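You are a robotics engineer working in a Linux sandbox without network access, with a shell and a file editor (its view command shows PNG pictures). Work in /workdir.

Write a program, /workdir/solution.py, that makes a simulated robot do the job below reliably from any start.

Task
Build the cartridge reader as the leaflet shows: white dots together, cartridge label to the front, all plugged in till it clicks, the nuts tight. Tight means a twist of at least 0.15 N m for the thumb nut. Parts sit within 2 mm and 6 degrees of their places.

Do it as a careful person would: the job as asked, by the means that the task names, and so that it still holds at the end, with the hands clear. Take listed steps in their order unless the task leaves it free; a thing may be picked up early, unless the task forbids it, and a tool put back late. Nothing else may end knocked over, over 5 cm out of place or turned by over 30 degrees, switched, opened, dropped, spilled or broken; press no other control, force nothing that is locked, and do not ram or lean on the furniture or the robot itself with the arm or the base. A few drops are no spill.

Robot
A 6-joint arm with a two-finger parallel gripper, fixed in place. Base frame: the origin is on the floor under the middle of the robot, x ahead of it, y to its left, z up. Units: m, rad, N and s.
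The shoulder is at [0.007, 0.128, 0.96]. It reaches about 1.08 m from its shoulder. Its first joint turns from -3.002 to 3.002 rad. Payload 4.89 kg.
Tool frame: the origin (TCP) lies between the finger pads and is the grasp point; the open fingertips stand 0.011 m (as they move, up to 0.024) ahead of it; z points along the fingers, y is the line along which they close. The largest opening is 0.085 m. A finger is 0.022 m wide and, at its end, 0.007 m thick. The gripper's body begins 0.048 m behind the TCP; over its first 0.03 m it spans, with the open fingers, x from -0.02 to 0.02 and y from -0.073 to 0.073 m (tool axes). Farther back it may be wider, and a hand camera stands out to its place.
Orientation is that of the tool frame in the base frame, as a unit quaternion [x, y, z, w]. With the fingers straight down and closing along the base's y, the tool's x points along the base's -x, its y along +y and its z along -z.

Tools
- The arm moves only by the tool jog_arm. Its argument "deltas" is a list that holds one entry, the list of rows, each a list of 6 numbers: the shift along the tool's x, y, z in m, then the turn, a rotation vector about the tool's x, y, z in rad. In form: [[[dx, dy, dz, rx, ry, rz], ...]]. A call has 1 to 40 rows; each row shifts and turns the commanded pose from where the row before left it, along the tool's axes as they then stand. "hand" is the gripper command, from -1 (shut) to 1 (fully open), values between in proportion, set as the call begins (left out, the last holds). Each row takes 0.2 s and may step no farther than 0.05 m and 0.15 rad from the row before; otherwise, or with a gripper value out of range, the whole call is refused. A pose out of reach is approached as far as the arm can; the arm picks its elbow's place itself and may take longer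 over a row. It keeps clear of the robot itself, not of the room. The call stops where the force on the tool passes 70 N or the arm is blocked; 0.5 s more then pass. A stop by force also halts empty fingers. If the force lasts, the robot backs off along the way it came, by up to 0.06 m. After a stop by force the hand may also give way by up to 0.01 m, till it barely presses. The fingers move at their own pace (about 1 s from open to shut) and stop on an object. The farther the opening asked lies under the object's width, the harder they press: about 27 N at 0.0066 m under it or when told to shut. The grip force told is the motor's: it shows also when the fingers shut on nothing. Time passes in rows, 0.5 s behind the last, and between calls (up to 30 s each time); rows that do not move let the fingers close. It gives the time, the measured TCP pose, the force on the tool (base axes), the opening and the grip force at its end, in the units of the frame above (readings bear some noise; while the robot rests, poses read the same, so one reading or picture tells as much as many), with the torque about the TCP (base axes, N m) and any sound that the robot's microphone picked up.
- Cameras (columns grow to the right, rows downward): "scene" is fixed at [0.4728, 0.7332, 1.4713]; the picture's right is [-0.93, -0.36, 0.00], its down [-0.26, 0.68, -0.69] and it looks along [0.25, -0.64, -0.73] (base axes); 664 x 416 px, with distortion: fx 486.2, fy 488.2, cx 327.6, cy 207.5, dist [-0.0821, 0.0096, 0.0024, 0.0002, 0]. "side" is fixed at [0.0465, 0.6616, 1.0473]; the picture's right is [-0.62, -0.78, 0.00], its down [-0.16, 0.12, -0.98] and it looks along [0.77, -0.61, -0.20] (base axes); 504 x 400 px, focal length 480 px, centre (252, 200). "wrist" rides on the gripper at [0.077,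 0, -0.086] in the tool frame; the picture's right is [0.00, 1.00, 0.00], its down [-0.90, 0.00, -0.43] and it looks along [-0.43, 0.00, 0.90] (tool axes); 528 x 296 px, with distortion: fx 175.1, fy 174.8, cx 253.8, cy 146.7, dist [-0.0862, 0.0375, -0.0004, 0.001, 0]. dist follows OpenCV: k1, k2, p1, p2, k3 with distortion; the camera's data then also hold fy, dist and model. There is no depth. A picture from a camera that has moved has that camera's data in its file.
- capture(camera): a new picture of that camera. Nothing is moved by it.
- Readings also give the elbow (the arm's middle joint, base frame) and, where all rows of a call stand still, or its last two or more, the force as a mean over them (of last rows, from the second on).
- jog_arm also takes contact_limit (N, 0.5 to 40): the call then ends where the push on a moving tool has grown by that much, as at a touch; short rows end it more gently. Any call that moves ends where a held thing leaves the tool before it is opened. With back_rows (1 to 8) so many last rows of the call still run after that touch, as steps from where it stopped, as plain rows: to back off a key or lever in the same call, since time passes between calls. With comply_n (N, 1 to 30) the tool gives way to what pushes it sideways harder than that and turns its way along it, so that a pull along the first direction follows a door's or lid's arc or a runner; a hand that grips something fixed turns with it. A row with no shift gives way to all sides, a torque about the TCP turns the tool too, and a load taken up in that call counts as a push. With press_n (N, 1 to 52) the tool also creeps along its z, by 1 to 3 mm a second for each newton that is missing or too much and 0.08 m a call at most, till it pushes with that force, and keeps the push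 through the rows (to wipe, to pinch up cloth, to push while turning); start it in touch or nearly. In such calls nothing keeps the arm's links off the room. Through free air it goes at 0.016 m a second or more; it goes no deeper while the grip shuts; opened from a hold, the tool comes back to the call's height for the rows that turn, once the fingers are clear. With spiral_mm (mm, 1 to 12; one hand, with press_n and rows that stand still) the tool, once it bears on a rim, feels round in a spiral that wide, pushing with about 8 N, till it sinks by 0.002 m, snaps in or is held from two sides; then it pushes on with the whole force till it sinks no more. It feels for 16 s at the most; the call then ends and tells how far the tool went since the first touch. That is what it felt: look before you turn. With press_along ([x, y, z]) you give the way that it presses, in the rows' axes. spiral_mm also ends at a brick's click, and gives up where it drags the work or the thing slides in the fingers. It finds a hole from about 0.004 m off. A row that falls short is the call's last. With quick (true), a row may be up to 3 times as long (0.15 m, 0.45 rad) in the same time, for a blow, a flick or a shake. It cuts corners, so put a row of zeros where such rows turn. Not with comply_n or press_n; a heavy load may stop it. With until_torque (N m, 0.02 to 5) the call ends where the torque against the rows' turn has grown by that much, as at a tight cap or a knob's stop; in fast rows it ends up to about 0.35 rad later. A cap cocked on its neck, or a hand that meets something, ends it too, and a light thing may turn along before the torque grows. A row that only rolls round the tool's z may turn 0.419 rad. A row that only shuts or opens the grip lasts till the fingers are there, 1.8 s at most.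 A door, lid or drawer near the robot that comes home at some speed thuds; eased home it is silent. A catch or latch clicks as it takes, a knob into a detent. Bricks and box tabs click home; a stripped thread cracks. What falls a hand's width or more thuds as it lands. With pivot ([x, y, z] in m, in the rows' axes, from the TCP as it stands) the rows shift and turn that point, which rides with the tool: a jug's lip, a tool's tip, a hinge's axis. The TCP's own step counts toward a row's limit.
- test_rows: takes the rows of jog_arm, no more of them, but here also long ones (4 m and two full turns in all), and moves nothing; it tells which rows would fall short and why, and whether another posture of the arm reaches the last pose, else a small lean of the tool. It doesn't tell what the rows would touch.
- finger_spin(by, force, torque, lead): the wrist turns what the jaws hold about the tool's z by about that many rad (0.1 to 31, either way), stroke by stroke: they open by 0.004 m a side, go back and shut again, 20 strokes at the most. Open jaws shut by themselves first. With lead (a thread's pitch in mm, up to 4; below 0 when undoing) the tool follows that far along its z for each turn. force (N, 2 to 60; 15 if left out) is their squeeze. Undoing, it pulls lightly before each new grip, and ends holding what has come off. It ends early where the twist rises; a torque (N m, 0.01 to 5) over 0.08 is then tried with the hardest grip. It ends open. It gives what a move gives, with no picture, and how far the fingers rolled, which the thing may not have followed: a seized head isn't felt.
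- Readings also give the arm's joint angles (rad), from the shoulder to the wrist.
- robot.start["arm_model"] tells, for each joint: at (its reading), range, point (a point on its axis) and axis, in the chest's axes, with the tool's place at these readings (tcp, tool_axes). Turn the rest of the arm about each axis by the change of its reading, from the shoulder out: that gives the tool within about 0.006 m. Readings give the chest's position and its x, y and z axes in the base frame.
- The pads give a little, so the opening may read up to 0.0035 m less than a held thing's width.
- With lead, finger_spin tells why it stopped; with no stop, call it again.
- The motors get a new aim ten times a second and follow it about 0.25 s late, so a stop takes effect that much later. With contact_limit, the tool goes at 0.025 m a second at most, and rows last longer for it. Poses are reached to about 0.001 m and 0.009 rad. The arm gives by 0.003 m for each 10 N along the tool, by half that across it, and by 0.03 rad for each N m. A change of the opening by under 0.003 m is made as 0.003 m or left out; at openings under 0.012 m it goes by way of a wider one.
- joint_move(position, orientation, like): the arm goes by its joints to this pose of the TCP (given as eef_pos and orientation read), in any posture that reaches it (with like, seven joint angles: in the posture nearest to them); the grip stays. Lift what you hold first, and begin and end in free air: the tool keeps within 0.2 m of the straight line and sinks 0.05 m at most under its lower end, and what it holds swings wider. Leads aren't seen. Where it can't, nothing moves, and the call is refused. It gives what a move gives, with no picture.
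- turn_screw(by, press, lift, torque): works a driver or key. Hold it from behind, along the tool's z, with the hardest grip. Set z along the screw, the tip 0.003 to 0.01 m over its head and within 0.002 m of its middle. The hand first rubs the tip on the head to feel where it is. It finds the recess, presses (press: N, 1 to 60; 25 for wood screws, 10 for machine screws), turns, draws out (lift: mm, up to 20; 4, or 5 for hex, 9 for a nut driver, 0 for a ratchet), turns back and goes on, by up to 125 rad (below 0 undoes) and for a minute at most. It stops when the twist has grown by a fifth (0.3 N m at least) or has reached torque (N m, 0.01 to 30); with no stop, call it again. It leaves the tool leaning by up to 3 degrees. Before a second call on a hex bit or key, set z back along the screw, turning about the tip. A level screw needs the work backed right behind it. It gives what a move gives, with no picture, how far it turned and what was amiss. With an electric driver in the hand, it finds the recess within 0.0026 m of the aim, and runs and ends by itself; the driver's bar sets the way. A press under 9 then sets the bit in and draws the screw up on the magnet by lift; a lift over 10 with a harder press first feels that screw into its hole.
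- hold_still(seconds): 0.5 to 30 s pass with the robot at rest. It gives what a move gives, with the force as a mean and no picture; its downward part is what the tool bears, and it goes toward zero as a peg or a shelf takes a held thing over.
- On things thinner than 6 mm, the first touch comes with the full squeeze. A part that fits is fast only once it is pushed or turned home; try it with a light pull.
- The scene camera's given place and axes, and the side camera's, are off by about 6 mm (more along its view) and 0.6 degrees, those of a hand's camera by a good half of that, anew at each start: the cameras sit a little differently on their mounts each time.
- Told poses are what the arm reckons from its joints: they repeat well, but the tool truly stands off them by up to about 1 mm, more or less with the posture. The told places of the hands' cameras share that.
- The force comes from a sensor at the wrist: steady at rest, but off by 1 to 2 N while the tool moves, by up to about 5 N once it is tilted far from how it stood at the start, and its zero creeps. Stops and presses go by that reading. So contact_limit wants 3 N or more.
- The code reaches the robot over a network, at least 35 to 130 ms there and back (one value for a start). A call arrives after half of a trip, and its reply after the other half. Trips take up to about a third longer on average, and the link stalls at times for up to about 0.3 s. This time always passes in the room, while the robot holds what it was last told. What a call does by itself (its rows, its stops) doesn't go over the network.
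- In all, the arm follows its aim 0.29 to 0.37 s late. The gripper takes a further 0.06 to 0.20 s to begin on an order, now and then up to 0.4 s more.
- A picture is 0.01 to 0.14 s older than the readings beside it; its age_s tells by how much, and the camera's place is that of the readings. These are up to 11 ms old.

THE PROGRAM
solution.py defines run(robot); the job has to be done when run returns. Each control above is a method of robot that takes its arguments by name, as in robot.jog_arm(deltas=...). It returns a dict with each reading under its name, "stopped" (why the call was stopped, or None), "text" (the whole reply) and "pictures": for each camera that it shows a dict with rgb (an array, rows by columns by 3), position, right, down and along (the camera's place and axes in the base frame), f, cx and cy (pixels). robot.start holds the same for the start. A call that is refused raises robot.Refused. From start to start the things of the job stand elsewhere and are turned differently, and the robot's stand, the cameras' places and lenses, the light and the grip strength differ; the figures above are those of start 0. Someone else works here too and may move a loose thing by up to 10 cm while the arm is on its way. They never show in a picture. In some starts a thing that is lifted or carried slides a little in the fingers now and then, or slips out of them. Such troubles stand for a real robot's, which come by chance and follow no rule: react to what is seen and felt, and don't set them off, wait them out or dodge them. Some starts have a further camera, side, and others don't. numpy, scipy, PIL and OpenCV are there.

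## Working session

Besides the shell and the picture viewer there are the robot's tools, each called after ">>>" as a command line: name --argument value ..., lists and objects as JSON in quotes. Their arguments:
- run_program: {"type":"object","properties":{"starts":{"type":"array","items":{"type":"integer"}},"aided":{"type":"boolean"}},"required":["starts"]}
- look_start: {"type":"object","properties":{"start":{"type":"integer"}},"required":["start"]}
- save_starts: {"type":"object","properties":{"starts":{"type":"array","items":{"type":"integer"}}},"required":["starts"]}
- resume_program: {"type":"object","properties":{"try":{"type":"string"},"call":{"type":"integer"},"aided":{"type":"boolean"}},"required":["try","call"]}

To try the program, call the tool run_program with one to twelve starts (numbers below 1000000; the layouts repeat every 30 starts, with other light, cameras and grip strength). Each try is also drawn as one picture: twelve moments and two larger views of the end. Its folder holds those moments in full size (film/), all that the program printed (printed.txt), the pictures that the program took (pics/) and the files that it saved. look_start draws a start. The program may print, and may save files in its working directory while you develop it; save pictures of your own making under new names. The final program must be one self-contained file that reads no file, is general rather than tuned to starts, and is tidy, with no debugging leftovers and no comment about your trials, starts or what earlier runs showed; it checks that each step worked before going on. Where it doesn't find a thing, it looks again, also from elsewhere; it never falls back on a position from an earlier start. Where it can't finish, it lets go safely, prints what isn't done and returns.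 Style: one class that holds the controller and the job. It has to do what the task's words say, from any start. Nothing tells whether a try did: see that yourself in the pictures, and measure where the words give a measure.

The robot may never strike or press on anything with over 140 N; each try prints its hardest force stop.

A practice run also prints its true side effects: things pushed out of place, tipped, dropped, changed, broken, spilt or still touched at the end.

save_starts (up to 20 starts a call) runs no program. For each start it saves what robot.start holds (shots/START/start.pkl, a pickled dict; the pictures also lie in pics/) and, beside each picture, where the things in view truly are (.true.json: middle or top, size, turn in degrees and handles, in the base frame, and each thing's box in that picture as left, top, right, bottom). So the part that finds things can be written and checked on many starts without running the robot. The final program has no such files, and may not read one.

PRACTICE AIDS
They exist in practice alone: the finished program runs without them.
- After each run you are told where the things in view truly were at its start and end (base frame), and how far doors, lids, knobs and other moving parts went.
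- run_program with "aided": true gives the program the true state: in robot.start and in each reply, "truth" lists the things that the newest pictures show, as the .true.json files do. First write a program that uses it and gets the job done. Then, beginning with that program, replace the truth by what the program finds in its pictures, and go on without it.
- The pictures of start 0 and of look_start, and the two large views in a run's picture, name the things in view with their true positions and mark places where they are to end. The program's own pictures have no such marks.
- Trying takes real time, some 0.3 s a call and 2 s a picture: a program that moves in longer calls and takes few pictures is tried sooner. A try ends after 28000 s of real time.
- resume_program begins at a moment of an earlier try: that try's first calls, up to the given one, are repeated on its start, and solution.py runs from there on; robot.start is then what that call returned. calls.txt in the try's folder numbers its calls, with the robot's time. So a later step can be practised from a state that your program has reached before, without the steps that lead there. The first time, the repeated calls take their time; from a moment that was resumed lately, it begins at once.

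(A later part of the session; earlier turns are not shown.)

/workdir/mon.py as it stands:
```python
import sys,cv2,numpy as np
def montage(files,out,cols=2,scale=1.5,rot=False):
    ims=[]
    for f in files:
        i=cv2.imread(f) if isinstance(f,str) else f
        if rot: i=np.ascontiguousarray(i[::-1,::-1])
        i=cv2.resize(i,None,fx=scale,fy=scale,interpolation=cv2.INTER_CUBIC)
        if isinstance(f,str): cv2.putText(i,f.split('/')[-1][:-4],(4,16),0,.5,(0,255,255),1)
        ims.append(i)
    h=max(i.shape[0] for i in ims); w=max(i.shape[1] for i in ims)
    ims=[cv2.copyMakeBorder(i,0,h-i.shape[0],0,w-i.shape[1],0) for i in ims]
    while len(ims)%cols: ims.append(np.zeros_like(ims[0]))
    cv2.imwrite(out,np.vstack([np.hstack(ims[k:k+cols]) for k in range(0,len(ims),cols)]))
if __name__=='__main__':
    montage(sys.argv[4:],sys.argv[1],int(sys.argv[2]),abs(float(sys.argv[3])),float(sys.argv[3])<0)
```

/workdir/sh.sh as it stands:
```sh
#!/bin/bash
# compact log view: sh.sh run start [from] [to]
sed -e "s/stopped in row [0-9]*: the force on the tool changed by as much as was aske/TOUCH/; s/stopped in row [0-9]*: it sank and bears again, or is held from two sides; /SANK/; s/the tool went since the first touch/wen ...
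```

```bash
cd /workdir && cat head.py
```

```text
from collections import namedtuple
from itertools import product
from types import SimpleNamespace

import cv2
import numpy as np
from scipy.optimize import least_squares, linprog
from scipy.spatial.transform import Rotation, Slerp

cv2.setNumThreads(1)
UP = np.array([0., 0., 1.])
STUDS = np.array([[52., 75, 0], [-52, 75, 0], [52, -75, 0], [-52, -75, 0]])
RINGS = STUDS + UP * 8.6
DOTS = np.array([[8., 66, 8.6], [-28, 66, 8.6], [8, 16, 8.6], [-30, 11, 8.6]])


def frame(place=(0, 0, 0), yaw=0., pitch=0., roll=0.):
    """A 4 x 4 pose from a place (mm) and three angles (degrees)."""
    pose = np.eye(4)
    pose[:3, :3] = Rotation.from_euler('ZYX', [yaw, pitch, roll], degrees=True).as_matrix()
    pose[:3, 3] = place
    return pose


def nudged(pose, step):
    """The pose shifted by step[:3] (mm) and turned by step[3:6] (degrees), along its own axes."""
    change = np.eye(4)
    change[:3, :3] = cv2.Rodrigues(np.radians(step[3:6]))[0]
    change[:3, 3] = step[:3]
    return pose @ change


def step_between(a, b):
    change = np.linalg.inv(a) @ b
    return np.r_[change[:3, 3], Rotation.from_matrix(change[:3, :3]).as_rotvec(degrees=True)]


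def carry(pose, points):
    return np.asarray(points, float) @ pose[:3, :3].T + pose[:3, 3]


def yaw_of(pose):
    return np.degrees(np.arctan2(-pose[0, 1], pose[1, 1]))


def tilt_of(pose):
    return np.degrees(np.arccos(np.clip(pose[2, 2], -1, 1)))


def wrap(angle):
    return (angle + 180) % 360 - 180


def tip_ahead(opening):
    """How far the fingertips stand ahead of the TCP."""
    return np.interp(opening, [15, 25, 35, 45, 60, 85], [24, 23.5, 22.7, 21.4, 18.4, 11.5])


def project(view, points, eye=None):
    """Pixels of points in the base frame; eye corrects the told camera."""
    eye = view.eye if eye is None else eye
    camera = nudged(view.told, eye)
    local = (np.asarray(points, float) - camera[:3, 3]) @ camera[:3, :3]
    x, y = np.moveaxis(np.clip(local[..., :2] / np.maximum(local[..., 2:], 1), -2, 2), -1, 0)
    k1, k2, p1, p2, k3 = view.dist
    r2 = x * x + y * y
    radial = 1 + r2 * (k1 + r2 * (k2 + r2 * k3))
    bent = np.stack([x * radial + 2 * p1 * x * y + p2 * (r2 + 2 * x * x),
                     y * radial + 2 * p2 * x * y + p1 * (r2 + 2 * y * y)], -1)
    return bent * view.focal * (1 + eye[8] / 100) + view.centre + eye[6:8]


def make_view(picture, gap, opening, eye, gains):
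    """A picture of the hand camera, whose told place lies by gap off the arm's readings."""
    told = frame(np.array(picture['position']) * 1000 - gap)
    u, _, vt = np.linalg.svd(np.array([picture['right'], picture['down'], picture['along']]).T)
    told[:3, :3] = u @ vt
    view = SimpleNamespace(
        rgb=np.asarray(picture['rgb'], np.float32) * gains, told=told, tool=told @ np.linalg.inv(MOUNT), eye=eye,
        opening=opening, focal=np.array([picture['f'], picture.get('fy', picture['f'])]),
        centre=np.array([picture['cx'], picture['cy']]), dist=picture.get('dist', np.zeros(5)))
    view.free, view.shades = unhidden(view), shades(view.rgb)
    return view


def unhidden(view):
    """The mask of the pixels that the gripper doesn't cover."""
    half, tip = view.opening / 2, tip_ahead(view.opening)
    pad = [(x, half + y, tip - z) for x in (-11, 11) for y, z in ((0, 0), (8, 0), (0, 38), (14, 38))]
    link = [(x, y, z) for x in (-18, 18) for y, z in ((half, tip - 38), (half + 28, tip - 40), (80, -55), (80, -70), (8, -55))]
    body = [(x, y, z) for x, z in ((20, -46), (-20, -46), (40, -70)) for y in (-75, 75)]
    free = np.ones(view.rgb.shape[:2], np.uint8)
    for solid in (pad, link, body):
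        for side in (1, -1):
            pixels = project(view, carry(view.tool, np.array(solid) * [1, side, 1]))
            cv2.fillConvexPoly(free, cv2.convexHull(pixels.round().astype(np.int32)), 0)
    return cv2.erode(free, np.ones((5, 5), np.uint8), borderValue=0)


def plan(view, pose, half, step):
    """The view laid onto the xy plane of pose, and where that is seen; rows go with x, columns with y."""
    n = np.round(np.broadcast_to(half, 2) / step).astype(int)
    x, y = np.mgrid[-n[0]:n[0] + 1, -n[1]:n[1] + 1] * step
    pixels = project(view, carry(pose, np.stack([x, y, 0 * x], -1))).astype(np.float32)
    return (cv2.remap(view.rgb, pixels, None, cv2.INTER_CUBIC),
            cv2.remap(view.free, pixels, None, cv2.INTER_NEAREST) > 0)


def spot_mark(view, pose, point, outer, inner, reach):
    """The pixel of a bright ring or dot that lies within reach of a point of the board, or None."""
    step, margin = .4, outer + 2
    around = pose @ frame(point)
    image, seen = plan(view, around, margin + reach, step)
    n = round(margin / step)
    radius = np.hypot(*np.mgrid[-n:n + 1, -n:n + 1]) * step
    shape = cv2.GaussianBlur(((radius < outer) & (radius >= inner)).astype(np.float32), (0, 0), 1.8)
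    match = cv2.matchTemplate(image @ np.float32([1, 1, -.5]), shape, cv2.TM_CCOEFF_NORMED)
    i, j = np.unravel_index(match.argmax(), match.shape)
    if match[i, j] < .75 or not 0 < min(i, j) <= max(i, j) < len(match) - 1:
        return None
    if seen[i:i + 2 * n, j:j + 2 * n].mean() < .95:
        return None
    peak = [k + (a - c) / (a + c - 2 * b) / 2 - len(match) // 2
            for k, (a, b, c) in ((i, match[i - 1:i + 2, j]), (j, match[i, j - 1:j + 2]))]
    return project(view, carry(around, [peak[0] * step, peak[1] * step, 0]))


def board_marks(view, pose, reach):
    marks = [(point, spot_mark(view, pose, point, 6.6, 2.5, reach)) for point in RINGS]
    if reach <= 3:
        marks += [(point, spot_mark(view, pose, point, 2.2, 0, reach)) for point in DOTS]
    return [(view, point, pixel) for point, pixel in marks if pixel is not None]


def box(x, y, at=(0, 0), corner=0):
    """The outline of a rectangle, x by y, with rounded corners if asked."""
    angles = np.radians([[a + b for b in ((0, 45, 90) if corner else (45,))] for a in (0, 90, 180, 270)])
    signs = np.array([[1, 1], [-1, 1], [-1, -1], [1, -1]])[:, None]
    arcs = corner * np.stack([np.cos(angles), np.sin(angles)], -1)
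    return (signs * [x / 2 - corner, y / 2 - corner] + arcs).reshape(-1, 2) + at


def disc(diameter, at=(0, 0)):
    angles = np.linspace(0, 2 * np.pi, 16 if diameter > 6 else 10, endpoint=False)
    return np.c_[np.cos(angles), np.sin(angles)] * diameter / 2 * (1 + 3.3 / len(angles) ** 2) + at


def corners(solid):
    outline, low, high = solid[:3]
    return np.r_[np.c_[outline, np.full(len(outline), low)], np.c_[outline, np.full(len(outline), high)]]


def coverage(grid, polygons):
    """How much of each pixel lies inside all of the convex polygons."""
    lines = []
    for polygon in polygons:
        hull = cv2.convexHull(polygon.astype(np.float32))[:, 0]
        edge = np.roll(hull, -1, 0) - hull
        normal = edge[:, ::-1] * np.float32([-1, 1]) / (np.hypot(*edge.T)[:, None] + 1e-9)
        lines.append(np.c_[normal, -(normal * hull).sum(1)])
    return np.clip((np.concatenate(lines) @ grid).min(0) + .5, 0, 1)


def faces(grid, solids, to_pixels, height):
    """Each pixel's share of the background and of each solid's side and end, seen from that height."""
    shares = np.zeros((1 + 2 * len(solids), grid.shape[1]), np.float32)
    shares[0] = 1
    for k, solid in enumerate(solids):
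        low, high = solid[1:3]
        bottom, top = np.split(to_pixels(corners(solid)), 2)
        if high > low:
            layers = [[np.r_[bottom, top]], [top] if height > high else [bottom] if height < low else []]
        elif height < low:
            layers = []
        else:
            layers = [[bottom], [bottom, top]] if high < low else [[], [top]]
        for index, polygons in enumerate(layers, 1 + 2 * k):
            if polygons:
                cover = coverage(grid, polygons)
                shares[:index] *= 1 - cover
                shares[index] = cover
    return shares


def smooth(images, sigma):
    return np.array([cv2.GaussianBlur(image, (0, 0), sigma) for image in images])


def patches_of(views, solids, pose):
    """The parts of the views around a model, with each pixel's place in an ideal camera."""
    points = carry(pose, np.concatenate([corners(solid) for solid in solids]))
    patches = []
    for view in views:
        pixels = project(view, points)
        left, top = np.maximum(pixels.min(0) - 8, 0).astype(int)
        right, bottom = np.minimum(pixels.max(0) + 9, view.free.shape[::-1]).astype(int)
        if min(right - left, bottom - top) < 12:
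            continue
        focal, centre = view.focal * (1 + view.eye[8] / 100), view.centre + view.eye[6:8]
        lens = np.array([[focal[0], 0, centre[0]], [0, focal[1], centre[1]], [0, 0, 1]])
        raw = np.mgrid[top:bottom, left:right][::-1].reshape(2, -1).T.astype(np.float32)
        ideal = cv2.undistortPoints(raw[:, None], lens, view.dist)[:, 0] * focal[0]
        patches.append(SimpleNamespace(
            rgb=view.rgb[top:bottom, left:right].transpose(2, 0, 1).copy(), free=view.free[top:bottom, left:right],
            grid=np.float32([*ideal.T, np.ones(len(ideal))]), focal=focal[0], camera=nudged(view.told, view.eye)))
    return patches


def render(patch, solids, pose):
    local = np.linalg.inv(patch.camera) @ pose

    def to_pixels(points):
        points = carry(local, points)
        return points[:, :2] / points[:, 2:] * patch.focal

    height = np.linalg.inv(local)[2, 3]
    return faces(patch.grid, solids, to_pixels, height).reshape(-1, *patch.free.shape)


def paint(patch, image, shares):
    """The colours, slowly varying over each face, that explain the image best."""
    flat, free = shares.reshape(len(shares), -1), patch.free.ravel()
    pixels = image.reshape(3, -1).T
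    colours = np.linalg.solve((flat * free) @ flat.T + .1 * np.eye(len(flat)),
                              (flat * free) @ pixels + .1 * pixels.mean(0)).astype(np.float32)
    rest = image - (colours.T @ flat).reshape(image.shape)
    fields = np.broadcast_to(colours[:, :, None, None], (len(flat), *image.shape)).copy()
    for field, share in zip(fields, shares):
        pure = np.float32(share > .93) * patch.free
        if pure.sum() > 30:
            local = smooth([*(rest * pure), pure], 2.5)
            field += local[:3] / (local[3] + .01)
    return fields


def fit(patches, solids, start, slack, blurs=(1.5, 1.5, 1, 1, .5, .5, 0, 0, 0, 0)):
    """The pose near start in which the model explains the patches best, and the misfit that is left.

    slack tells how far each of the pose's six figures is expected to be off.
    """
    slack = np.array(slack, float)
    size = max(np.abs(solid[0]).max() for solid in solids)
    probes = np.diag([.2] * 3 + [10 / size] * 3)[slack > 0]
    pose, misfit = start, 0
    for blur in blurs:
        sigma = np.hypot(.7, blur)
        stiffness = np.diag(slack[slack > 0] ** -2.)
        pull = -stiffness @ step_between(start, pose)[slack > 0]
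        misfit = 0
        for patch in patches:
            image = smooth(patch.rgb, blur) if blur else patch.rgb
            sharp = render(patch, solids, pose)
            shares = smooth(sharp, sigma)
            fields = paint(patch, image, shares)
            rest = image - np.einsum('kij,kcij->cij', shares, fields)
            changes = [render(patch, solids, nudged(pose, probe)) - sharp for probe in probes]
            slopes = np.array([smooth(np.einsum('kij,kcij->cij', change, fields), sigma).ravel() / probe.sum()
                               for change, probe in zip(changes, probes)])
            squares = (rest ** 2).sum(0)
            weights = np.tile((patch.free / (squares + 30 ** 2)).ravel(), 3) / sigma ** 2
            stiffness += (slopes * weights) @ slopes.T
            pull += (slopes * weights) @ rest.ravel()
            misfit += (patch.free * np.log1p(squares / 30 ** 2)).sum()
        step = np.zeros(6)
        step[slack > 0] = 1.4 * np.linalg.solve(stiffness, pull)
        pose = nudged(pose, step)
    return SimpleNamespace(pose=pose, misfit=misfit)


def shades(rgb):
    """Masks of the colours that tell the things apart."""
    hue, strength, value = cv2.split(cv2.cvtColor(cv2.GaussianBlur(rgb, (0, 0), .6), cv2.COLOR_RGB2HSV))

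    def tint(low, high, least):
        return ((hue - low) % 360 < high - low) & (strength > least) & (value > 60)

    mat, table = tint(190, 214.5, .5), tint(125, 190, .17)
    grey = (strength * value < 55) & ~table
    dark = grey & (value < 125)
    return dict(
        mat=mat, table=table, ground=mat | table, grey=grey, dark=dark, dim=value < 145,
        white=(strength < .33) & (value > 140) & ~table, brass=tint(30, 90, .12) | grey & (value > 215),
        clear=tint(125, 220, .1) & (value > 90) & ~dark, slate=tint(200, 235, .15) & ~mat, navy=tint(214.5, 245, .2),
        purple=tint(240, 300, .2), red=tint(-22, 12, .25), orange=tint(13, 33, .45))


def shade_plans(views, names, pose, half, step):
    """Top views of some colours' masks on the xy plane of pose, each place taken from the nearest views."""
    n = np.round(np.broadcast_to(half, 2) / step).astype(int)
    x, y = np.mgrid[-n[0]:n[0] + 1, -n[1]:n[1] + 1] * step
    points = carry(pose, np.stack([x, y, 0 * x], -1))
    sums, total = np.zeros((len(names), *x.shape)), 1e-40
    for view in views:
        pixels = project(view, points).astype(np.float32)
        weight = cv2.remap(view.free, pixels, None, cv2.INTER_NEAREST) * ((points - view.told[:3, 3]) ** 2).sum(-1) ** -4.
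        sums += [cv2.remap(np.float32(view.shades[name]), pixels, None, cv2.INTER_LINEAR) * weight for name in names]
        total += weight
    return np.float32(sums / total)


def search(views, kind, middle, half, on_ground=True):
    """Places around middle that look like that kind of thing: (score, pose), best first."""
    solids = [(*solid[:3], solid[3] if on_ground or solid[3] != 'clear' else None) for solid in MODELS[kind]]
    first = next(solid for solid in solids if solid[3])
    size = np.hypot(*first[0].T).max() + 7
    step = 1.25 if size < 50 else 2.5
    around = first[3] if not on_ground else 'clear' if kind in ('cover', 'cartridge') else 'ground'
    names = [*sorted({solid[3] for solid in solids if solid[3]}), around]
    n = round(size / step)
    plans = shade_plans(views, names, frame([*middle[:2], middle[2] + first[2]]), np.add(half, n * step), step)
    if not on_ground:
        plans[-1] = 1 - plans[-1]
    yaws = [0] if kind in ROUND else np.arange(0, 360, 10 if size < 50 else 5)
    scores = []
    for yaw in yaws:
        labels = np.zeros((2 * n + 1, 2 * n + 1), np.uint8)
        for outline, _, _, name in solids:
            pixels = outline @ frame(yaw=yaw)[1::-1, :2].T / step + n
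            cv2.fillConvexPoly(labels, (pixels * 16).round().astype(np.int32), names.index(name) + 1 if name else 99, shift=4)
        away = cv2.distanceTransform(np.uint8(labels == 0), cv2.DIST_L2, 3) * step
        labels[(away > 2.5) & (away < 6.5)] = len(names)
        masks = [np.float32(labels == k + 1) for k in range(len(names))]
        scores.append(np.prod([
            (cv2.matchTemplate(plan, mask / mask.sum(), cv2.TM_CCORR) + .02) ** min(1, mask.sum() * step ** 2 / 70)
            for plan, mask in zip(plans, masks)], 0))
    best = np.max(scores, 0)
    peaks = []
    while len(peaks) < 8 and best.max() > .15:
        i, j = np.unravel_index(best.argmax(), best.shape)
        place = middle + np.r_[(np.array([i, j]) - np.array(best.shape) // 2) * step, 0]
        peaks.append((float(best[i, j]), frame(place, yaws[np.argmax([score[i, j] for score in scores])])))
        cv2.circle(best, (int(j), int(i)), round(size / step * .7), 0, -1)
    return peaks


def colour_balance(view):
    """The gains that give the mat and the table their usual colours."""
    return np.float32([150, 275, 318]) / sum(np.median(view.rgb[view.shades[name] & (view.free > 0)], 0) for name in ('mat', 'table'))


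def adjust(marks, pose, slack, eye_slack=None):
    """The board's pose that fits its marks, the camera's corrections if they may vary too, and the miss in pixels."""
    eye = marks[0][0].eye

    def corrections(x):
        return eye if eye_slack is None else x[6:] * eye_slack

    def misses(x):
        board = nudged(pose, x[:6] * slack)
        return np.concatenate([project(view, carry(board, point), corrections(x)) - pixel
                               for view, point, pixel in marks] + [.15 * x])

    start = np.zeros(6) if eye_slack is None else np.r_[np.zeros(6), eye / eye_slack]
    best = least_squares(misses, start, loss='soft_l1', f_scale=.3)
    return nudged(pose, best.x[:6] * slack), corrections(best.x), np.sqrt(np.mean(best.fun[:2 * len(marks)] ** 2))


def read_dot(views, kind, pose, slack):
    """The exact pose of a chip or module by its white dot, or None where that doesn't show."""
    point = next(np.r_[outline.mean(0), high] for outline, _, high, name in MODELS[kind] if name == 'white')
    marks = [(view, point, spot_mark(view, pose, point, 2.2, 0, 3.4)) for view in views]
    marks = [mark for mark in marks if mark[2] is not None]
    if len(marks) < .7 * len(views):
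        return None
    pose, _, miss = adjust(marks, pose, np.array(slack))
    return pose if miss < .6 else None


def read_cover(views, pose, slack):
    """The cover's exact pose by the bright rim of its clear plate, or None where that doesn't show."""
    outward = np.repeat([[1., 0, 0], [-1, 0, 0], [0, 1, 0], [0, -1, 0]], 12, 0)
    along = outward[:, [1, 0, 2]] * np.tile(np.linspace(-.8, .8, 12), 4)[:, None]
    rim = (outward + along) * [62.75, 85.75, 0] + [-40, 0, 24.1]
    for reach in (12, 4, 2):
        across = carry(pose, rim[:, None] + outward[:, None] * np.arange(-reach - 2, reach + 2.1, .25)[:, None])
        hits = []
        for view in views:
            pixels = project(view, across).astype(np.float32)
            red = cv2.remap(view.rgb[..., 0], pixels, None, cv2.INTER_CUBIC)
            ridge = red[:, 8:-8] - np.maximum(red[:, :-16], red[:, 16:])
            seen = cv2.remap(view.free, pixels, None, cv2.INTER_NEAREST).all(1) & (ridge.max(1) > 15)
            hits += [(nudged(view.told, view.eye)[:3, 3], across[k, 8 + ridge[k].argmax()], rim[k], outward[k])
                     for k in np.flatnonzero(seen)]
        if len(hits) < 6 * len(views):
            return None
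        cameras, points, rims, normals = np.swapaxes(hits, 0, 1)

        def misses(x):
            start, end = carry(np.linalg.inv(nudged(pose, x * slack)), [cameras, points])
            met = start + (end - start) * ((rims - start) / (end - start))[:, 2:]
            return np.r_[((met - rims) * normals).sum(1), .3 * x]

        best = least_squares(misses, np.zeros(6), loss='soft_l1', f_scale=.3)
        pose = nudged(pose, best.x * slack)
    return pose if (np.abs(best.fun[:-6]) < .6).sum() >= 14 * len(views) else None


def tube_contrast(views, cover):
    """How plainly the faintest of the clear cover's four tubes shows, were the cover in that pose."""
    contrasts = []
    for stud in STUDS:
        plans = [plan(view, cover @ frame(stud + [-40, 0, 23]), 8, 1.) for view in views]
        spreads = [image[..., 0].std() for image, seen in plans if seen.all()]
        contrasts += [np.median(spreads)] if spreads else []
    return min(contrasts, default=0)


def room_map(views, pose, half, name, step=2.):
    """Top view of where any of the views shows bare ground of that name."""
    n = round(half / step)
    x, y = np.mgrid[-n:n + 1, -n:n + 1] * step
    points = carry(pose, np.stack([x, y, 0 * x], -1))
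    bare = [cv2.remap(view.shades[name] * view.free, project(view, points).astype(np.float32), None, cv2.INTER_NEAREST)
            for view in views]
    return points, np.max(bare, 0)


MODELS = dict(
    base=[(box(126, 172, corner=6), 0, 10, 'slate'), (box(6.4, 70.4, (-59, 0)), 10, 10, None)],
    spacer=[(disc(13.2), 0, 9.8, 'white'), (disc(5.4), 9.8, 0, None)],
    board=[(box(124, 170), 7, 8.6, 'purple'), (box(17, 62, (40, 0)), 8.6, 20.6, 'grey')]
    + [(disc(13.2, stud[:2]), 8.6, 8.6, 'brass') for stud in STUDS],
    chip=[(box(16, 35), 0, 5.3, None), (box(13.4, 36.2), 4.8, 8.2, 'dark'),
          (box(4.7, 21, (0, -3.2)), 8.2, 8.2, None), (disc(4.4, (0, 14.3)), 8.2, 8.2, 'white')],
    display=[(box(25.6, 32.3), 4.5, 8.2, None), (box(27.3, 42), 8.2, 9.6, 'red'),
             (disc(4.3, (0, 17.4)), 9.6, 9.6, 'white'), (box(19.4, 32.7, (0, -2.8)), 9.6, 12.3, 'grey')],
    controller=[(box(18, 41), 1, 8.2, None), (box(18, 44.5), 8.2, 9.8, 'navy'),
                (disc(4.4, (0, 17.9)), 9.8, 9.8, 'white'), (box(8.2, 8.2, (0, .9)), 9.8, 10.3, 'dim'),
                (box(7, 8.6, (0, -18.5)), 9.8, 12.4, 'grey')],
    cover=[(box(18.6, 61.4), 25, 33.6, 'dark'), (box(11.4, 54.2), 33.6, 25.5, 'clear')],
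    nut=[(disc(21.3), 3.8, 11.8, 'brass'), (disc(5.5), 11.8, 2, 'dim')],
    cartridge=[(box(8.7, 51.5), 5.5, 58, 'orange'), (box(2.8, 14.2, (-2.3, 0)), 58, 58, 'white')],
    knob=[(disc(19.7), 0, 14.5, 'red')])
# What else stands in the fingers' way: the mat with its pegs and ribs, studs, sockets, the shaft, the clear plate.
BULK = dict(
    mat=[(box(300, 640, (-10, 0)), -4, 0)] + [(box(3, 3, (-110, y)), 0, 5) for y in (-66, -22, 22, 66)]
    + [(box(90, 3, (65, y)), 0, 7) for y in (155, 275)],
    base=[(box(4, 4, stud[:2]), 10, 56) for stud in STUDS],
    board=[(box(17, 37, (x, 42)), 8.6, 12.6) for x in (8, -28)]
    + [(box(18, 42, (8, -10)), 8.6, 17), (box(26, 33, (-30, -10)), 8.6, 17), (box(6, 6, (-12, -50)), 8.6, 47)],
    cover=[(box(126, 172, (-40, 0)), 22, 24)])
ROUND = ('spacer', 'nut', 'knob')
PLATES = ('board', 'cover')
# The parts that stand on two rows of pins: half the distance between the rows, and half their length.
PINS = dict(chip=(7.6, 17), display=(11.4, 15), controller=(7.6, 19))
MOUNT = frame((76.8, 0, -86), 90, 0, -25.49)
```

```bash
cd /workdir && grep -c pop runs/023_start*/out.txt; for k in spacer board chip display controller cover nut knob cartridge; do echo "== $k"; for s in 0 2 3 5 6 7 8 9 14 17 23 26; do echo -n "$s: "; grep -E "touch $k|spiral $k" runs/023_start$s/out.txt | sed -E "s/^[0-9]+ p[0-9]+ //; s/ $k//; s/  */ /g" | tr '\n' ';' | cut -c1-250; echo; done; done
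```

```text
runs/023_start0/out.txt:0
runs/023_start14/out.txt:0
runs/023_start17/out.txt:0
runs/023_start2/out.txt:0
runs/023_start23/out.txt:0
runs/023_start26/out.txt:0
runs/023_start3/out.txt:0
runs/023_start5/out.txt:0
runs/023_start6/out.txt:0
runs/023_start7/out.txt:0
runs/023_start8/out.txt:1
runs/023_start9/out.txt:0
== spacer
0: touch -0.4;touch -0.6;touch -0.3;touch 46.0;spiral [ 0.6 0.2 0.6 0.7 -0.1 -0.2];

2: touch 45.5;spiral [ 0.1 -0. 1.3 0.2 -0. -0.2];touch -0.5;touch 28.2;spiral [-1. 0.6 2.2 0.2 0.4 0. ];touch -0.3;

3: touch -0.3;touch 0.0;touch -0.4;touch -0.2;

5: touch -0.3;touch 44.7;spiral [-0.2 0.4 0.5 0.7 0. -0.2];touch 45.6;spiral [-0.1 0.2 0.6 0.2 0.1 -0.2];touch -0.3;

6: touch 0.4;touch 0.5;touch 45.2;spiral [ 0.5 -0.6 0.6 -0.4 -0.6 -0.2];touch 0.0;

7: touch 45.1;spiral [ 0.3 -0.7 0.7 -0.5 -0.8 -0.2];touch 45.4;spiral [-1.1 1.1 1. 0.5 0.2 0.5];touch 45.3;spiral [ 1. -0.7 0.5 -0.4 -0.5 -0.1];touch 43.9;spiral [-0.6 0.8 1.2 0.5 0. -0.2];

8: touch 46.1;spiral [ 0.1 0.5 -0.3 -0. -0.5 0.3];touch -0.3;touch 45.3;spiral [ 1. -0. 0.2 -0. -0.7 -0.1];touch -0.3;

9: touch 0.4;touch -0.1;touch 46.0;spiral [-0.4 -0.6 0.5 -0.1 -0.9 -0.6];touch -0.5;

14: touch 46.1;spiral [ 0. -0.6 0.7 0.2 -0. -0.1];touch -0.4;touch -0.5;touch 45.0;spiral [ 0.2 -0.9 0.9 -0.6 -0.7 -0.5];

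17: touch 45.7;spiral [ 0.6 -0.2 0.6 -0.1 -0.5 -0.1];touch -0.4;touch -0.6;touch 37.9;spiral [ 0.3 -0.9 0.6 -0.4 -0.4 0.2];

23: touch 0.4;touch 1.5;touch 1.6;touch 40.7;spiral [-1.1 -0.7 0.7 -0.3 0.4 -0.2];

26: touch 44.1;spiral [ 0.1 0.4 0. -0.2 0. 0.1];touch 0.1;touch 0.4;touch 0.2;

== board
0: touch 16.7;spiral [-0.9 0.3 -1.1 -0.2 0. 0.9];

2: 
3: touch 36.4;spiral [-1. -0.8 -0.3 -0.1 -0.1 0.1];

5: touch 36.7;spiral [ 0. -0.6 1.6 -1.2 0. -0.3];

6: touch 25.0;spiral [-1.9 3.1 -0.2 0.1 0.4 2.5];

7: touch 0.2;

8: touch 0.7;

9: touch 36.4;spiral [ -0.9 -0.8 -22.2 -1. 0.3 -0.1];spiral [-0.2 -0.9 3.7 -1. 0.3 -0.1];

14: touch 0.4;

17: 
23: touch 35.7;spiral [ 2.3 3.7 0.1 0.8 -0.2 -1.3];

26: touch 26.2;spiral [-0.3 -0.1 -0.2 0.1 0.8 -0.1];

== chip
0: touch [ 0.3 -0.1 -2.1 -0.1 0.1 0.2];touch [ 0.9 -0.1 -1.2 0.2 -0.1 -0.4];

2: 
3: touch [-0.4 -0.6 -1.2 0. 0. 0.2];touch [-0.1 -0.7 -1.4 0.2 -0. -0.2];

5: touch [ 0.5 -0.3 -1.2 0. -0.2 -0.3];touch [-0.7 0.2 -1.3 -0. 0.2 0.1];

6: touch [ 0.3 -0.6 -1.4 -0. -0.2 -0.1];touch [ 0.3 0.6 -1.2 0.1 0.1 -0. ];

7: touch [ 1.7 0.2 -3.1 0.1 0.2 0.2];touch [-0.3 0.1 -3. -0. 0. -0. ];touch [ 0.5 0.5 -1. -0.2 -0. -0.1];

8: touch [-0.4 0.3 -2.9 -0.2 0.3 -0.1];touch [-0.1 0.1 -2.6 -0.1 -0.1 0.2];

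9: touch [ 0.8 -0.3 -1.1 0.2 0. 0.3];touch [ 0.1 0.1 -0.9 0.3 -0.2 0.1];

14: touch [ 0.3 0.5 -1.6 -0.2 -0. -0.1];touch [ 0.1 -0.3 -1.6 0.1 0.1 -0.2];

17: touch [ 0.1 0.2 -0.4 -0. 0. -0.1];touch [ 0.6 0.2 0.3 0.1 0.1 -0.2];

23: touch [-0.1 -0.6 -1. 0.1 -0.2 -0. ];touch [ 0. -0.1 -1. -0.1 0.1 0.1];

26: touch [-0.1 -0.2 -1.8 0. 0.2 0.2];touch [ 0.2 0.3 -1.9 0.2 -0. -0.5];

== display
0: touch [ 0.6 -0.1 -7.2 0.1 -0.1 0. ];

2: 
3: touch [ 0.2 -0.2 -6.7 -0.1 -0.2 -0.2];

5: touch [ 0.1 -0.8 -6. -0.2 -0.2 0. ];

6: touch [-0.6 -0.1 -5.7 0.1 -0.1 -0.3];

7: touch [ 1.2 -0.3 -5.8 -0.1 -0.1 0.1];

8: touch [ 0.3 0.1 -6.9 -0.2 -0.1 -0.1];touch [ 0.4 0.5 -6.5 -0.2 -0.1 -0.1];touch [-0.3 -0.2 -7.7 -0.2 -0.1 -0.1];

9: touch [-1.2 -0.7 -5.7 0.1 -0.1 0.3];touch [ 0.1 0.7 -7. -0. 0.2 0.2];

14: touch [ 0.7 -0.1 -6.3 0.2 0.2 0.2];touch [ 0.2 0.3 -6.2 0. -0.2 0.2];touch [ 0.3 -0.6 -6.3 0.2 0.1 0.1];touch [ 0.8 -0.1 -5.9 -0.1 -0.2 0.1];touch [-1. 0.1 -6.3 -0.1 -0.2 0.2];

17: 
23: touch [ 0.8 -0.6 -4.9 -0. 0. -0.2];

26: touch [ 0.5 -0.1 -6.5 0.2 -0. -0.1];

== controller
0: touch [-0.2 0.3 -6.3 0.2 0. -0.2];

2: 
3: touch [ 0. 0.7 -6.1 0. -0.2 0. ];

5: touch [-0.3 0.1 -6.3 -0. 0. -0. ];

6: touch [ 0.5 -0.9 -6. -0.2 -0. 0.2];

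7: touch [ 0.6 -0.1 -7.2 0. -0.2 0. ];

8: touch [ 0.1 0.1 -7.3 0. -0.2 -0.1];

9: touch [-0.5 -0.7 -6.1 -0. 0.2 -0.2];

14: touch [ 0.1 0.1 -5.7 -0.1 -0.1 -0.3];

17: 
23: touch [-0. 0.6 -5.9 -0. 0.2 0.2];

26: touch [-0.6 0.1 -6.2 -0.3 0.2 -0.1];touch [-0.4 0.4 -7.4 0.2 -0. -0.2];

== cover
0: touch 35.5;spiral [-1.1 -1.7 -1.2 -0.5 0.4 0.2];

2: 
3: touch 1.3;

5: touch 34.6;spiral [-0.1 1.5 -0.8 0.5 -0. 0.2];

6: touch 24.9;spiral [-0.2 0. -0.3 -0.3 -0. 0.1];

7: touch 21.9;spiral [-1.9 -3.8 -0. -0.3 -0.3 -1.1];

8: touch 36.6;spiral [ 0. -0.8 -2.4 0.3 0.6 0.3];

9: touch 1.0;

14: touch 35.7;spiral [-3.6 -2. -0.2 -0.2 0.3 1.9];

17: 
23: touch 1.3;

26: touch 26.0;spiral [-0.2 -0.2 -1.5 0.2 -0.1 0. ];

== nut
0: touch 5.3;touch 5.2;touch 5.2;touch 4.9;

2: 
3: touch 5.2;touch 5.3;touch 10.5;spiral [ 1.6 -1.4 -5.3 0.1 -0.1 -0. ];touch 5.2;

5: touch 10.5;spiral [-0.1 1. -5.2 -0. -0.1 -0. ];touch 10.3;spiral [-0.4 0.2 -5. -0.2 -0.1 0. ];touch 4.6;touch 5.2;

6: touch 4.5;touch 4.8;touch 4.9;touch 4.9;

7: touch 9.9;spiral [-0.4 0.1 -4.6 0.1 -0.1 0.3];touch 9.6;spiral [-0.8 1. -4.6 0. 0.2 -0.1];touch 10.4;spiral [ 0. 0. -4.8 -0.3 -0.7 -0. ];touch 8.6;spiral [ 0.7 0.2 -4. -0.4 -0.6 0. ];

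8: touch 5.0;touch 5.5;touch 8.0;spiral [ 0.6 0.1 -5.2 -0.2 -0.6 0.1];touch 5.2;

9: touch 5.3;touch 5.3;touch 4.5;touch 5.2;

14: 
17: 
23: touch 4.6;touch 9.1;spiral [ 3.7 -2.5 -4.2 -0.1 0.2 0.6];touch 5.0;touch 5.2;

26: touch 5.3;touch 5.4;touch 7.1;spiral [ 0.2 -0.1 -5.1 -0.2 1.3 -0.2];touch 5.5;

== knob
0: touch [ 0.1 0.4 -1.6 -0.2 -0.1 0.1];

2: 
3: touch [-0.1 -0.1 -1.6 -0.1 0. -0.1];

5: touch [-0.2 0.6 -1.1 -0. -0.1 0.1];

6: touch [ 0.5 0.2 -1.1 -0.1 -0.3 -0.1];

7: touch [ 0.1 0.4 -0.7 -0.1 0. 0.3];

8: touch [ 0.3 -0.1 -1.6 -0.1 0. 0.2];

9: touch [ 0.2 0.2 -1.1 -0.1 -0.1 0.2];

14: 
17: 
23: touch [ -0.5 0.1 -10.2 0.1 -0.1 -0.1];

26: touch [-0.1 0.2 -1.7 -0. 0. -0. ];

== cartridge
0: touch [ 0.3 -0.1 -8.2 -0.2 -0.1 -0.1];

2: 
3: touch [ 0.3 0.2 -9.7 0.2 -0.1 0. ];

5: touch [ 0.4 0.3 -8.3 0. -0.2 -0.2];

6: touch [-0.1 0. -7.5 -0.1 0.1 0.3];

7: touch [ 0. 0.5 -8.2 -0.1 -0.1 -0.2];

8: touch [ 0.3 -0.7 -10.2 -0.1 -0.2 -0.1];

9: touch [ 0. 0.1 -7.8 -0. 0.2 -0.2];

14: 
17: 
23: touch [ 0.3 -0. -7.8 -0. 0.2 0.2];

26: touch [ 0.6 0.1 -8.1 -0. 0. -0.3];
```

```bash
cd /workdir && for s in 0 3 5 6 7 8 9 14 23 26; do echo "== $s"; ./sh.sh 023 $s | awk '/== step 5 /,/== step 6 /; /== step 10 /,/== step 11 /' | grep -vE "found|gripped|still|== step|done" | sed -E 's/^ ?[0-9]+ p[0-9]+ //' | cut -c1-170; done
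```

```text
== 0
slide board [ 0.3 0.3 0.4 -0.1 -0.4 -0.1]
 260 #193 {lim: 4} [824.7 137. 807.7] [0.9, -1.3, -0.7] [-0.01, 0.04, -0.06] w16.0 ['TOUCH']
touch board 16.7
 267 #194 {P: 8, sp: 3} [825.2 136. 792.1] [-0.1, 0.7, 1.3] [-0.06, 0.02, 0.0] w16.0 ['went: [0.0, -0.0011, 0.0001]', 'SANK']
spiral board [-0.9 0.3 -1.1 -0.2 0. 0.9]
track base [-0.01 -0.37 -0.07] 0.4
track base board [-0.05 -0.12 -0.15] 0.1
sits board [784.9 136.4 783.2] yaw -0.3 tilt 0.1 | err [-0.1 0.4 -0.8] yaw -0 true tilt 0 [ 0. -0. 0.1 0. ]
slide cover [-0.2 -0.5 0.1 0.1 -0.1 -0. ]
 529 #397 {lim: 4} [826.3 137.5 850.5] [-0.4, -0.5, -0.2] [0.04, 0.04, 0.01] w18.7 ['TOUCH']
touch cover 35.5
 536 #398 {P: 8, sp: 3} [824.8 136.4 816.2] [0.8, 1.1, 1.0] [-0.01, 0.02, -0.06] w18.7 ['went: [-0.0013, -0.001, 0.0001]', 'SANK']
spiral cover [-1.1 -1.7 -1.2 -0.5 0.4 0.2]
track base cover [-1.14 -0.57 0.03] 0.5
sits cover [785. 136.1 782.3] yaw 0.1 tilt 0.2 | err [-0. 0.1 -0.7] yaw 0 true tilt 0 [-0. -0.1 0.5 -0. ]
== 3
slide board [-0.3 0.3 0.1 0.2 1.5 0.1]
 296 #217 {lim: 4} [674.8 86.4 828.2] [0.0, -0.2, -1.6] [-0.06, 0.03, 0.02] w16.1 ['TOUCH']
touch board 36.4
 304 #218 {P: 8, sp: 3} [674.1 85.5 792.1] [0.5, 1.5, -0.4] [-0.11, -0.12, -0.1] w16.1 ['went: [-0.0009, -0.0005, 0.0001]', 'SANK']
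spiral board [-1. -0.8 -0.3 -0.1 -0.1 0.1]
track base [-0.37 -0.55 0. ] 0.3
track base board [-0.16 -0.23 0.05] 0.2
sits board [634.9 85.5 783.7] yaw 0.1 tilt 0.2 | err [-0.1 -0.5 -0.3] yaw 0 true tilt 0 [-0. -0. 0.2 -0. ]
slide cover [-0.4 -0.4 0.1 0.4 -0. -0.1]
 619 #455 {lim: 4} [676. 85.8 816.6] [0.5, -0.3, -0.4] [0.05, -0.02, -0.02] w18.7 ['stopped in row 10: the force on the tool changed by as much as was ask']
touch cover 1.3
track base cover [0.11 0.34 0. ] 0.6
sits cover [636.5 86.2 782.7] yaw 0.1 tilt 0.2 | err [ 0.5 0.2 -0.3] yaw 0 true tilt 0 [-0.1 -0. 0.6 -0. ]
== 5
slide board [-0.5 -0. -1.1 0.5 1.5 0.3]
 440 #304 {lim: 4} [823.6 86.2 829.7] [1.0, 0.0, -0.3] [0.0, 0.08, 0.0] w16.1 ['TOUCH']
touch board 36.7
 444 #305 {P: 8, sp: 3} [824.5 85.6 791.5] [0.7, 0.4, 1.4] [-0.1, 0.08, 0.0] w16.1 ['went: [0.0009, -0.0002, -0.0245]', 'SANK']
spiral board [ 0. -0.6 1.6 -1.2 0. -0.3]
track base [ 0.22 -0.13 0.06] 0.3
track base board [ 0.11 -0.04 -0.07] 0.1
sits board [784.7 85.6 782.9] yaw 0.4 tilt 0.0 | err [-0.3 -0.4 -1.1] yaw 0 true tilt 0 [ 0. -0. 0.1 0. ]
slide cover [-0.3 0.3 0.4 -0.1 -0.2 0.3]
 736 #507 {lim: 4} [825.6 85.4 848.3] [0.7, 0.6, -1.5] [-0.06, 0.13, 0.04] w18.7 ['TOUCH']
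touch cover 34.6
 744 #508 {P: 8, sp: 3} [824.2 85. 814.5] [1.9, 1.3, 1.1] [-0.04, 0.05, -0.12] w19.2 ['went: [-0.0012, -0.0004, 0.0001]', 'SANK']
spiral cover [-0.1 1.5 -0.8 0.5 -0. 0.2]
track base cover [-1.06 -0.3 0.12] 0.4
sits cover [784.3 84.9 782.1] yaw 0.5 tilt 0.2 | err [-0.7 -1.1 -0.9] yaw 1 true tilt 0 [ 0.1 0. 0.4 -0. ]
== 6
slide board [-0.3 0.3 -0.5 -0.4 -0.8 0.1]
 309 #217 {lim: 4} [775.1 84.8 815.6] [0.1, -0.6, -0.8] [0.11, -0.01, 0.01] w16.0 ['TOUCH']
touch board 25.0
 327 #218 {P: 8, sp: 3} [771.6 86.8 790.8] [7.8, -7.2, 4.6] [0.1, -0.21, 0.8] w17.3 ['went: [-0.0035, 0.0019, 0.0004]']
spiral board [-1.9 3.1 -0.2 0.1 0.4 2.5]
track base [-2.17 1.04 0.24] 0.3
track base board [-0.13 -0.01 -0.15] -0.2
sits board [731.8 86.9 782.4] yaw -0.1 tilt 0.3 | err [-1.2 -0.1 -1.6] yaw -0 true tilt 0 [ 0.1 -0. -0.2 0. ]
slide cover [-0.4 0.3 0. 0.2 -0.1 -0. ]
 617 #420 {lim: 4} [773.3 86.1 839.2] [-0.5, -0.3, 0.3] [0.01, -0.08, 0.02] w18.7 ['TOUCH']
touch cover 24.9
 622 #421 {P: 8, sp: 3} [772.8 86.5 814.6] [-0.8, 0.3, 1.7] [-0.1, -0.11, 0.01] w18.7 ['went: [-0.0004, 0.0005, -0.0244]', 'SANK']
spiral cover [-0.2 0. -0.3 -0.3 -0. 0.1]
track base cover [-0.27 0.55 0.02] -0.1
sits cover [732.4 87.3 781.6] yaw 0.2 tilt 0.5 | err [-0.6 -0.7 -1.4] yaw 0 true tilt 0 [ 0.2 -0. -0.1 0. ]
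== 7
slide board [ 0.1 0.2 0.6 -0.2 -0.3 -0. ]
 453 #329 {lim: 4} [725. 135.4 791.1] [-0.8, 0.4, 1.1] [-0.12, -0.17, 0.03] w16.0 ['stopped in row 10: the force on the tool changed by as much as was ask']
touch board 0.2
track base [-0.28 -0.04 0.17] 0.4
track base board [-0.42 -0.14 -0. ] -0.2
sits board [684.3 135.6 783.3] yaw 0.1 tilt 0.2 | err [ 0.3 -0.4 -0.7] yaw 0 true tilt 0 [ 0. 0. -0.2 -0. ]
slide cover [-0.4 0.2 -0.2 0.2 -0.2 -0.1]
 763 #559 {lim: 4} [726. 136.3 836.7] [-0.1, 1.5, -0.5] [-0.18, 0.02, 0.0] w18.8 ['TOUCH']
touch cover 21.9
 781 #560 {P: 8, sp: 3} [722.5 134.2 814.9] [0.4, -2.2, 0.6] [-0.04, -0.15, -1.01] w19.6 ['went: [-0.003, -0.0019, -0.0005]']
spiral cover [-1.9 -3.8 -0. -0.3 -0.3 -1.1]
track base cover [-3.3 -1.67 0.19] 0.2
sits cover [682.4 134.1 782.4] yaw 0.2 tilt 0.2 | err [-0.6 -0.9 -0.6] yaw 0 true tilt 0 [ 0. 0.1 0.2 -0. ]
== 8
slide board False
 271 #198 {lim: 4} [774.9 186.1 791.7] [-0.3, 0.0, 0.2] [0.02, -0.05, 0.02] w16.0 ['stopped in row 10: the force on the tool changed by as much as was ask']
touch board 0.7
track base [-0.18 -0.02 0.06] 0.3
track base board [-0.27 -0.22 0.07] 0.3
sits board [734.5 185.7 783.2] yaw 0.2 tilt 0.1 | err [-0.5 -0.3 -0.8] yaw 0 true tilt 0 [-0. 0. 0.3 0. ]
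slide cover [-0.5 0. 0.2 0.4 -0.2 -0.1]
 630 #474 {lim: 4} [777.7 186.3 850.5] [-0.6, 0.0, -0.7] [-0.04, -0.04, 0.06] w18.9 ['TOUCH']
touch cover 36.6
 635 #475 {P: 8, sp: 3} [776.4 186.2 816.3] [-0.6, -0.3, 0.5] [0.02, -0.04, 0.04] w18.9 ['went: [-0.0011, -0.0004, -0.0339]', 'SANK']
spiral cover [ 0. -0.8 -2.4 0.3 0.6 0.3]
track base cover [-0.06 0.23 -0.01] 0.9
sits cover [736.3 185.9 782.4] yaw 0.1 tilt 0.2 | err [ 0.3 -0.1 -0.6] yaw 0 true tilt 0 [-0.1 0. 0.9 0. ]
== 9
slide board [-0.5 0.8 -1.4 0.4 2.3 0.3]
 403 #293 {lim: 4} [872.4 85.8 831.5] [1.4, -0.2, 0.0] [0.04, 0.07, -0.03] w15.8 ['TOUCH']
touch board 36.4
 406 #294 {P: 8, sp: 3} [873.7 85.9 817.3] [-0.2, -0.2, 1.4] [-0.01, 0.0, 0.03] w15.8 ['went: [0.0005, 0.0003, -0.0113]', 'SANK']
spiral board [ -0.9 -0.8 -22.2 -1. 0.3 -0.1]
 410 #295 {P: 8, sp: 3} [874.8 85.5 791.4] [0.4, 0.3, 1.8] [-0.08, 0.05, -0.01] w15.8 ['went: [0.0009, -0.0001, -0.026]', 'SANK']
spiral board [-0.2 -0.9 3.7 -1. 0.3 -0.1]
track base [-0.11 0.02 0.07] 0.2
track base board [-0.28 0.18 0.02] -0.2
sits board [834.4 87.3 783.4] yaw 0.2 tilt 0.2 | err [-0.6 0.3 -0.6] yaw 0 true tilt 0 [ 0. -0. -0.2 0. ]
slide cover [-0.3 -0.8 0.1 -0.1 -0.2 -0.1]
 783 #564 {lim: 4} [875.7 87.1 815.7] [0.8, 0.0, 0.4] [0.03, 0.07, -0.02] w18.8 ['stopped in row 10: the force on the tool changed by as much as was ask']
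touch cover 1.0
track base cover [-0.1 0.48 0.11] 0.1
sits cover [835.3 87.2 782.5] yaw 0.3 tilt 0.1 | err [-0.7 0.2 -0.5] yaw 0 true tilt 0 [ 0.1 0. 0.1 -0. ]
== 14
slide board [-0. -0.1 0.4 -0.2 0. 0.1]
 371 #259 {lim: 4} [775.1 36.4 791.4] [0.3, -0.5, 0.8] [0.1, 0.02, 0.01] w16.0 ['stopped in row 10: the force on the tool changed by as much as was ask']
touch board 0.4
track base [0.32 0.05 0.16] 0.4
track base board [-0.04 -0.02 0.02] 0.1
sits board [734.8 36.4 783.1] yaw 0.1 tilt 0.2 | err [-0.2 0.4 -0.9] yaw 0 true tilt 0 [ 0. -0. 0.1 0. ]
slide cover [-0.4 -0.2 -0.1 0.2 -0.4 0. ]
 705 #504 {lim: 4} [776.1 37.3 850.7] [-1.3, -0.7, -1.6] [-0.09, -0.1, 0.06] w18.8 ['TOUCH']
touch cover 35.7
 724 #505 {P: 8, sp: 3} [773.9 33.4 815.2] [13.3, -0.8, 4.5] [-0.2, -0.3, 0.58] w19.2 ['went: [-0.0018, -0.0035, -0.0009]']
spiral cover [-3.6 -2. -0.2 -0.2 0.3 1.9]
sits cover [734. 33.8 785.5] yaw -1.0 tilt 3.0 | err [-1. 0.8 -0.5] yaw -0 true tilt 3 [-0.4 -3.7 5.9 -1. ]
 NOT ACCEPTED inf [(array([-0., -4., 43.]), -91.0, 3)]
survey
survey
survey
== 23
slide board [-0.3 -0. -0.5 -0.1 -0.6 0.2]
 311 #216 {lim: 4} [776.1 135.7 827.6] [-1.1, 0.6, -0.7] [0.0, -0.05, 0.01] w16.0 ['TOUCH']
touch board 35.7
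 331 #217 {P: 8, sp: 3} [771.8 133.7 791.9] [3.5, 5.5, 5.2] [0.01, 0.02, 1.05] w16.3 ['went: [-0.004, -0.0024, 0.0002]']
spiral board [ 2.3 3.7 0.1 0.8 -0.2 -1.3]
track base [-3.36 -2.84 2.2 ] 0.3
track base board [-0.21 -0.22 0.02] -0.1
sits board [731.4 133.2 783.9] yaw 2.2 tilt 0.1 | err [ 0.4 0.2 -0.1] yaw 0 true tilt 0 [ 0. -0. -0.1 0. ]
slide cover [-0.5 0.1 0.5 0.1 -0.2 -0.1]
 579 #396 {lim: 4} [773.1 136.2 816.6] [-0.4, -0.3, 0.3] [0.0, -0.07, 0.08] w18.9 ['stopped in row 10: the force on the tool changed by as much as was ask']
touch cover 1.3
track base cover [0.15 0.26 0.01] 0.3
sits cover [732.6 133.7 783. ] yaw 2.3 tilt 0.1 | err [-0.4 -0.3 0. ] yaw 0 true tilt 0 [ 0. -0. 0.3 0. ]
== 26
slide board [-0.3 0.3 -0.6 -0.1 -0.2 0. ]
 267 #193 {lim: 4} [826.2 85.2 818.3] [-0.1, 0.5, -1.0] [-0.04, -0.07, -0.01] w16.1 ['TOUCH']
touch board 26.2
 271 #194 {P: 8, sp: 3} [825.7 85.7 792.3] [0.2, 0.2, 0.7] [-0.13, 0.02, 0.0] w16.1 ['went: [-0.0004, 0.0007, -0.0245]', 'SANK']
spiral board [-0.3 -0.1 -0.2 0.1 0.8 -0.1]
track base [ 0.46 -0.39 -0.06] 0.4
track base board [ 0.02 -0.07 -0.08] 0.2
sits board [785.7 85.2 783.3] yaw -0.4 tilt 0.2 | err [ 0.7 -0.8 -0.7] yaw -0 true tilt 0 [ 0. 0. 0.2 -0. ]
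slide cover [-0. 0.2 -0.1 0.2 -0.4 -0.2]
 580 #427 {lim: 4} [826. 84.5 840.5] [1.2, 0.8, -1.9] [0.12, 0.0, 0.06] w18.7 ['TOUCH']
touch cover 26.0
 584 #428 {P: 8, sp: 3} [826.6 84.4 816. ] [-0.9, 0.3, 0.6] [-0.05, -0.16, 0.0] w18.7 ['went: [0.0007, -0.0005, -0.023]', 'SANK']
spiral cover [-0.2 -0.2 -1.5 0.2 -0.1 0. ]
track base board [-0.21 -0.09 -0.04] 0.5
track base cover [ 0.02 -0.27 0.08] 0.8
sits cover [786.2 84.8 782.7] yaw -0.2 tilt 0.1 | err [ 0.2 -0.2 -0.3] yaw -0 true tilt 0 [ 0. 0. 0.8 -0. ]
```

```bash
cd /workdir && cat pv.py | head -50; grep -n "#50[4-9]" runs/023_start14/out.txt | cut -c1-300; sed -n 500,512p runs/023_start14/calls.txt | cut -c1-200; python pv.py 023 14 0 163 164 165 166
```

```text
import pickle,sys,cv2,numpy as np
from mon import montage
from main import *
def load(run,s):
    L=[]
    with open(f'runs/{run}_start{s}/log.pkl','rb') as f:
        while True:
            try: L.append(pickle.load(f))
            except EOFError: break
    if int(run)<=21:
        d=np.mean([np.array(p['position'])*1000-carry(p['tool'],[76.8,0,-86]) for p in L],0)
        for p in L: p['position']=np.array(p['position'])-d/1000
        for p in L:
            if p['base'] is not None: p['base']=shifted(p['base'],-d)
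    return L
def view(p,eye=None):
    return make_view(dict(p,rgb=cv2.imdecode(p['rgb'],1)),p.get('gap',0),p['opening'],p['eye'] if eye is None else eye,p['gains'])
def bgr(a): return np.clip(a[...,::-1],0,255).astype(np.uint8)
def crop(p,at=None,r=60,k=3):
    v=view(p); c=project(v,carry(v.tool,[0,0,24]) if at is None else at)
    return cv2.resize(cv2.getRectSubPix(bgr(v.rgb),(2*r,2*r),tuple(map(float,c))),None,fx=k,fy=k,interpolation=cv2.INTER_CUBIC)[::-1,::-1].copy()
def label(im,t): cv2.putText(im,str(t),(4,16),0,.55,(0,255,255),2); return im
if __name__=='__main__':
    L=load(sys.argv[1],sys.argv[2]); r=int(sys.argv[3]); idx=[int(a) for a in sys.argv[4:]]
    ims=[label(crop(L[i],r=r,k=360/2/r) if r else bgr(view(L[i]).rgb)[::-1,::-1].copy(),i) for i in idx]
    montage(ims,'v/a.png',4 if r else 3,1)
169:    705 #504 jog_ar {'contact_limit': 4} [776.1  37.3 850.7] [-1.3, -0.7, -1.6] [-0.09, -0.1, 0.06] w18.8 ['stopped in row 3: the force on the tool changed by as much as was aske']
171:    724 #505 jog_ar {'press_n': 8, 'spiral_mm': 3} [773.9  33.4 815.2] [13.3, -0.8, 4.5] [-0.2, -0.3, 0.58] w19.2 ['the tool went since the first touch: [-0.0018, -0.0035, -0.0009]']
500 701.1 s jog_arm
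501 702.3 s jog_arm
502 702.4 s capture
503 703.6 s jog_arm
504 704.9 s jog_arm
505 724.3 s jog_arm
506 726.5 s jog_arm
507 728.1 s jog_arm
508 730.5 s jog_arm
509 731.6 s jog_arm
510 732.6 s joint_move
511 732.8 s capture
512 734.6 s jog_arm
```

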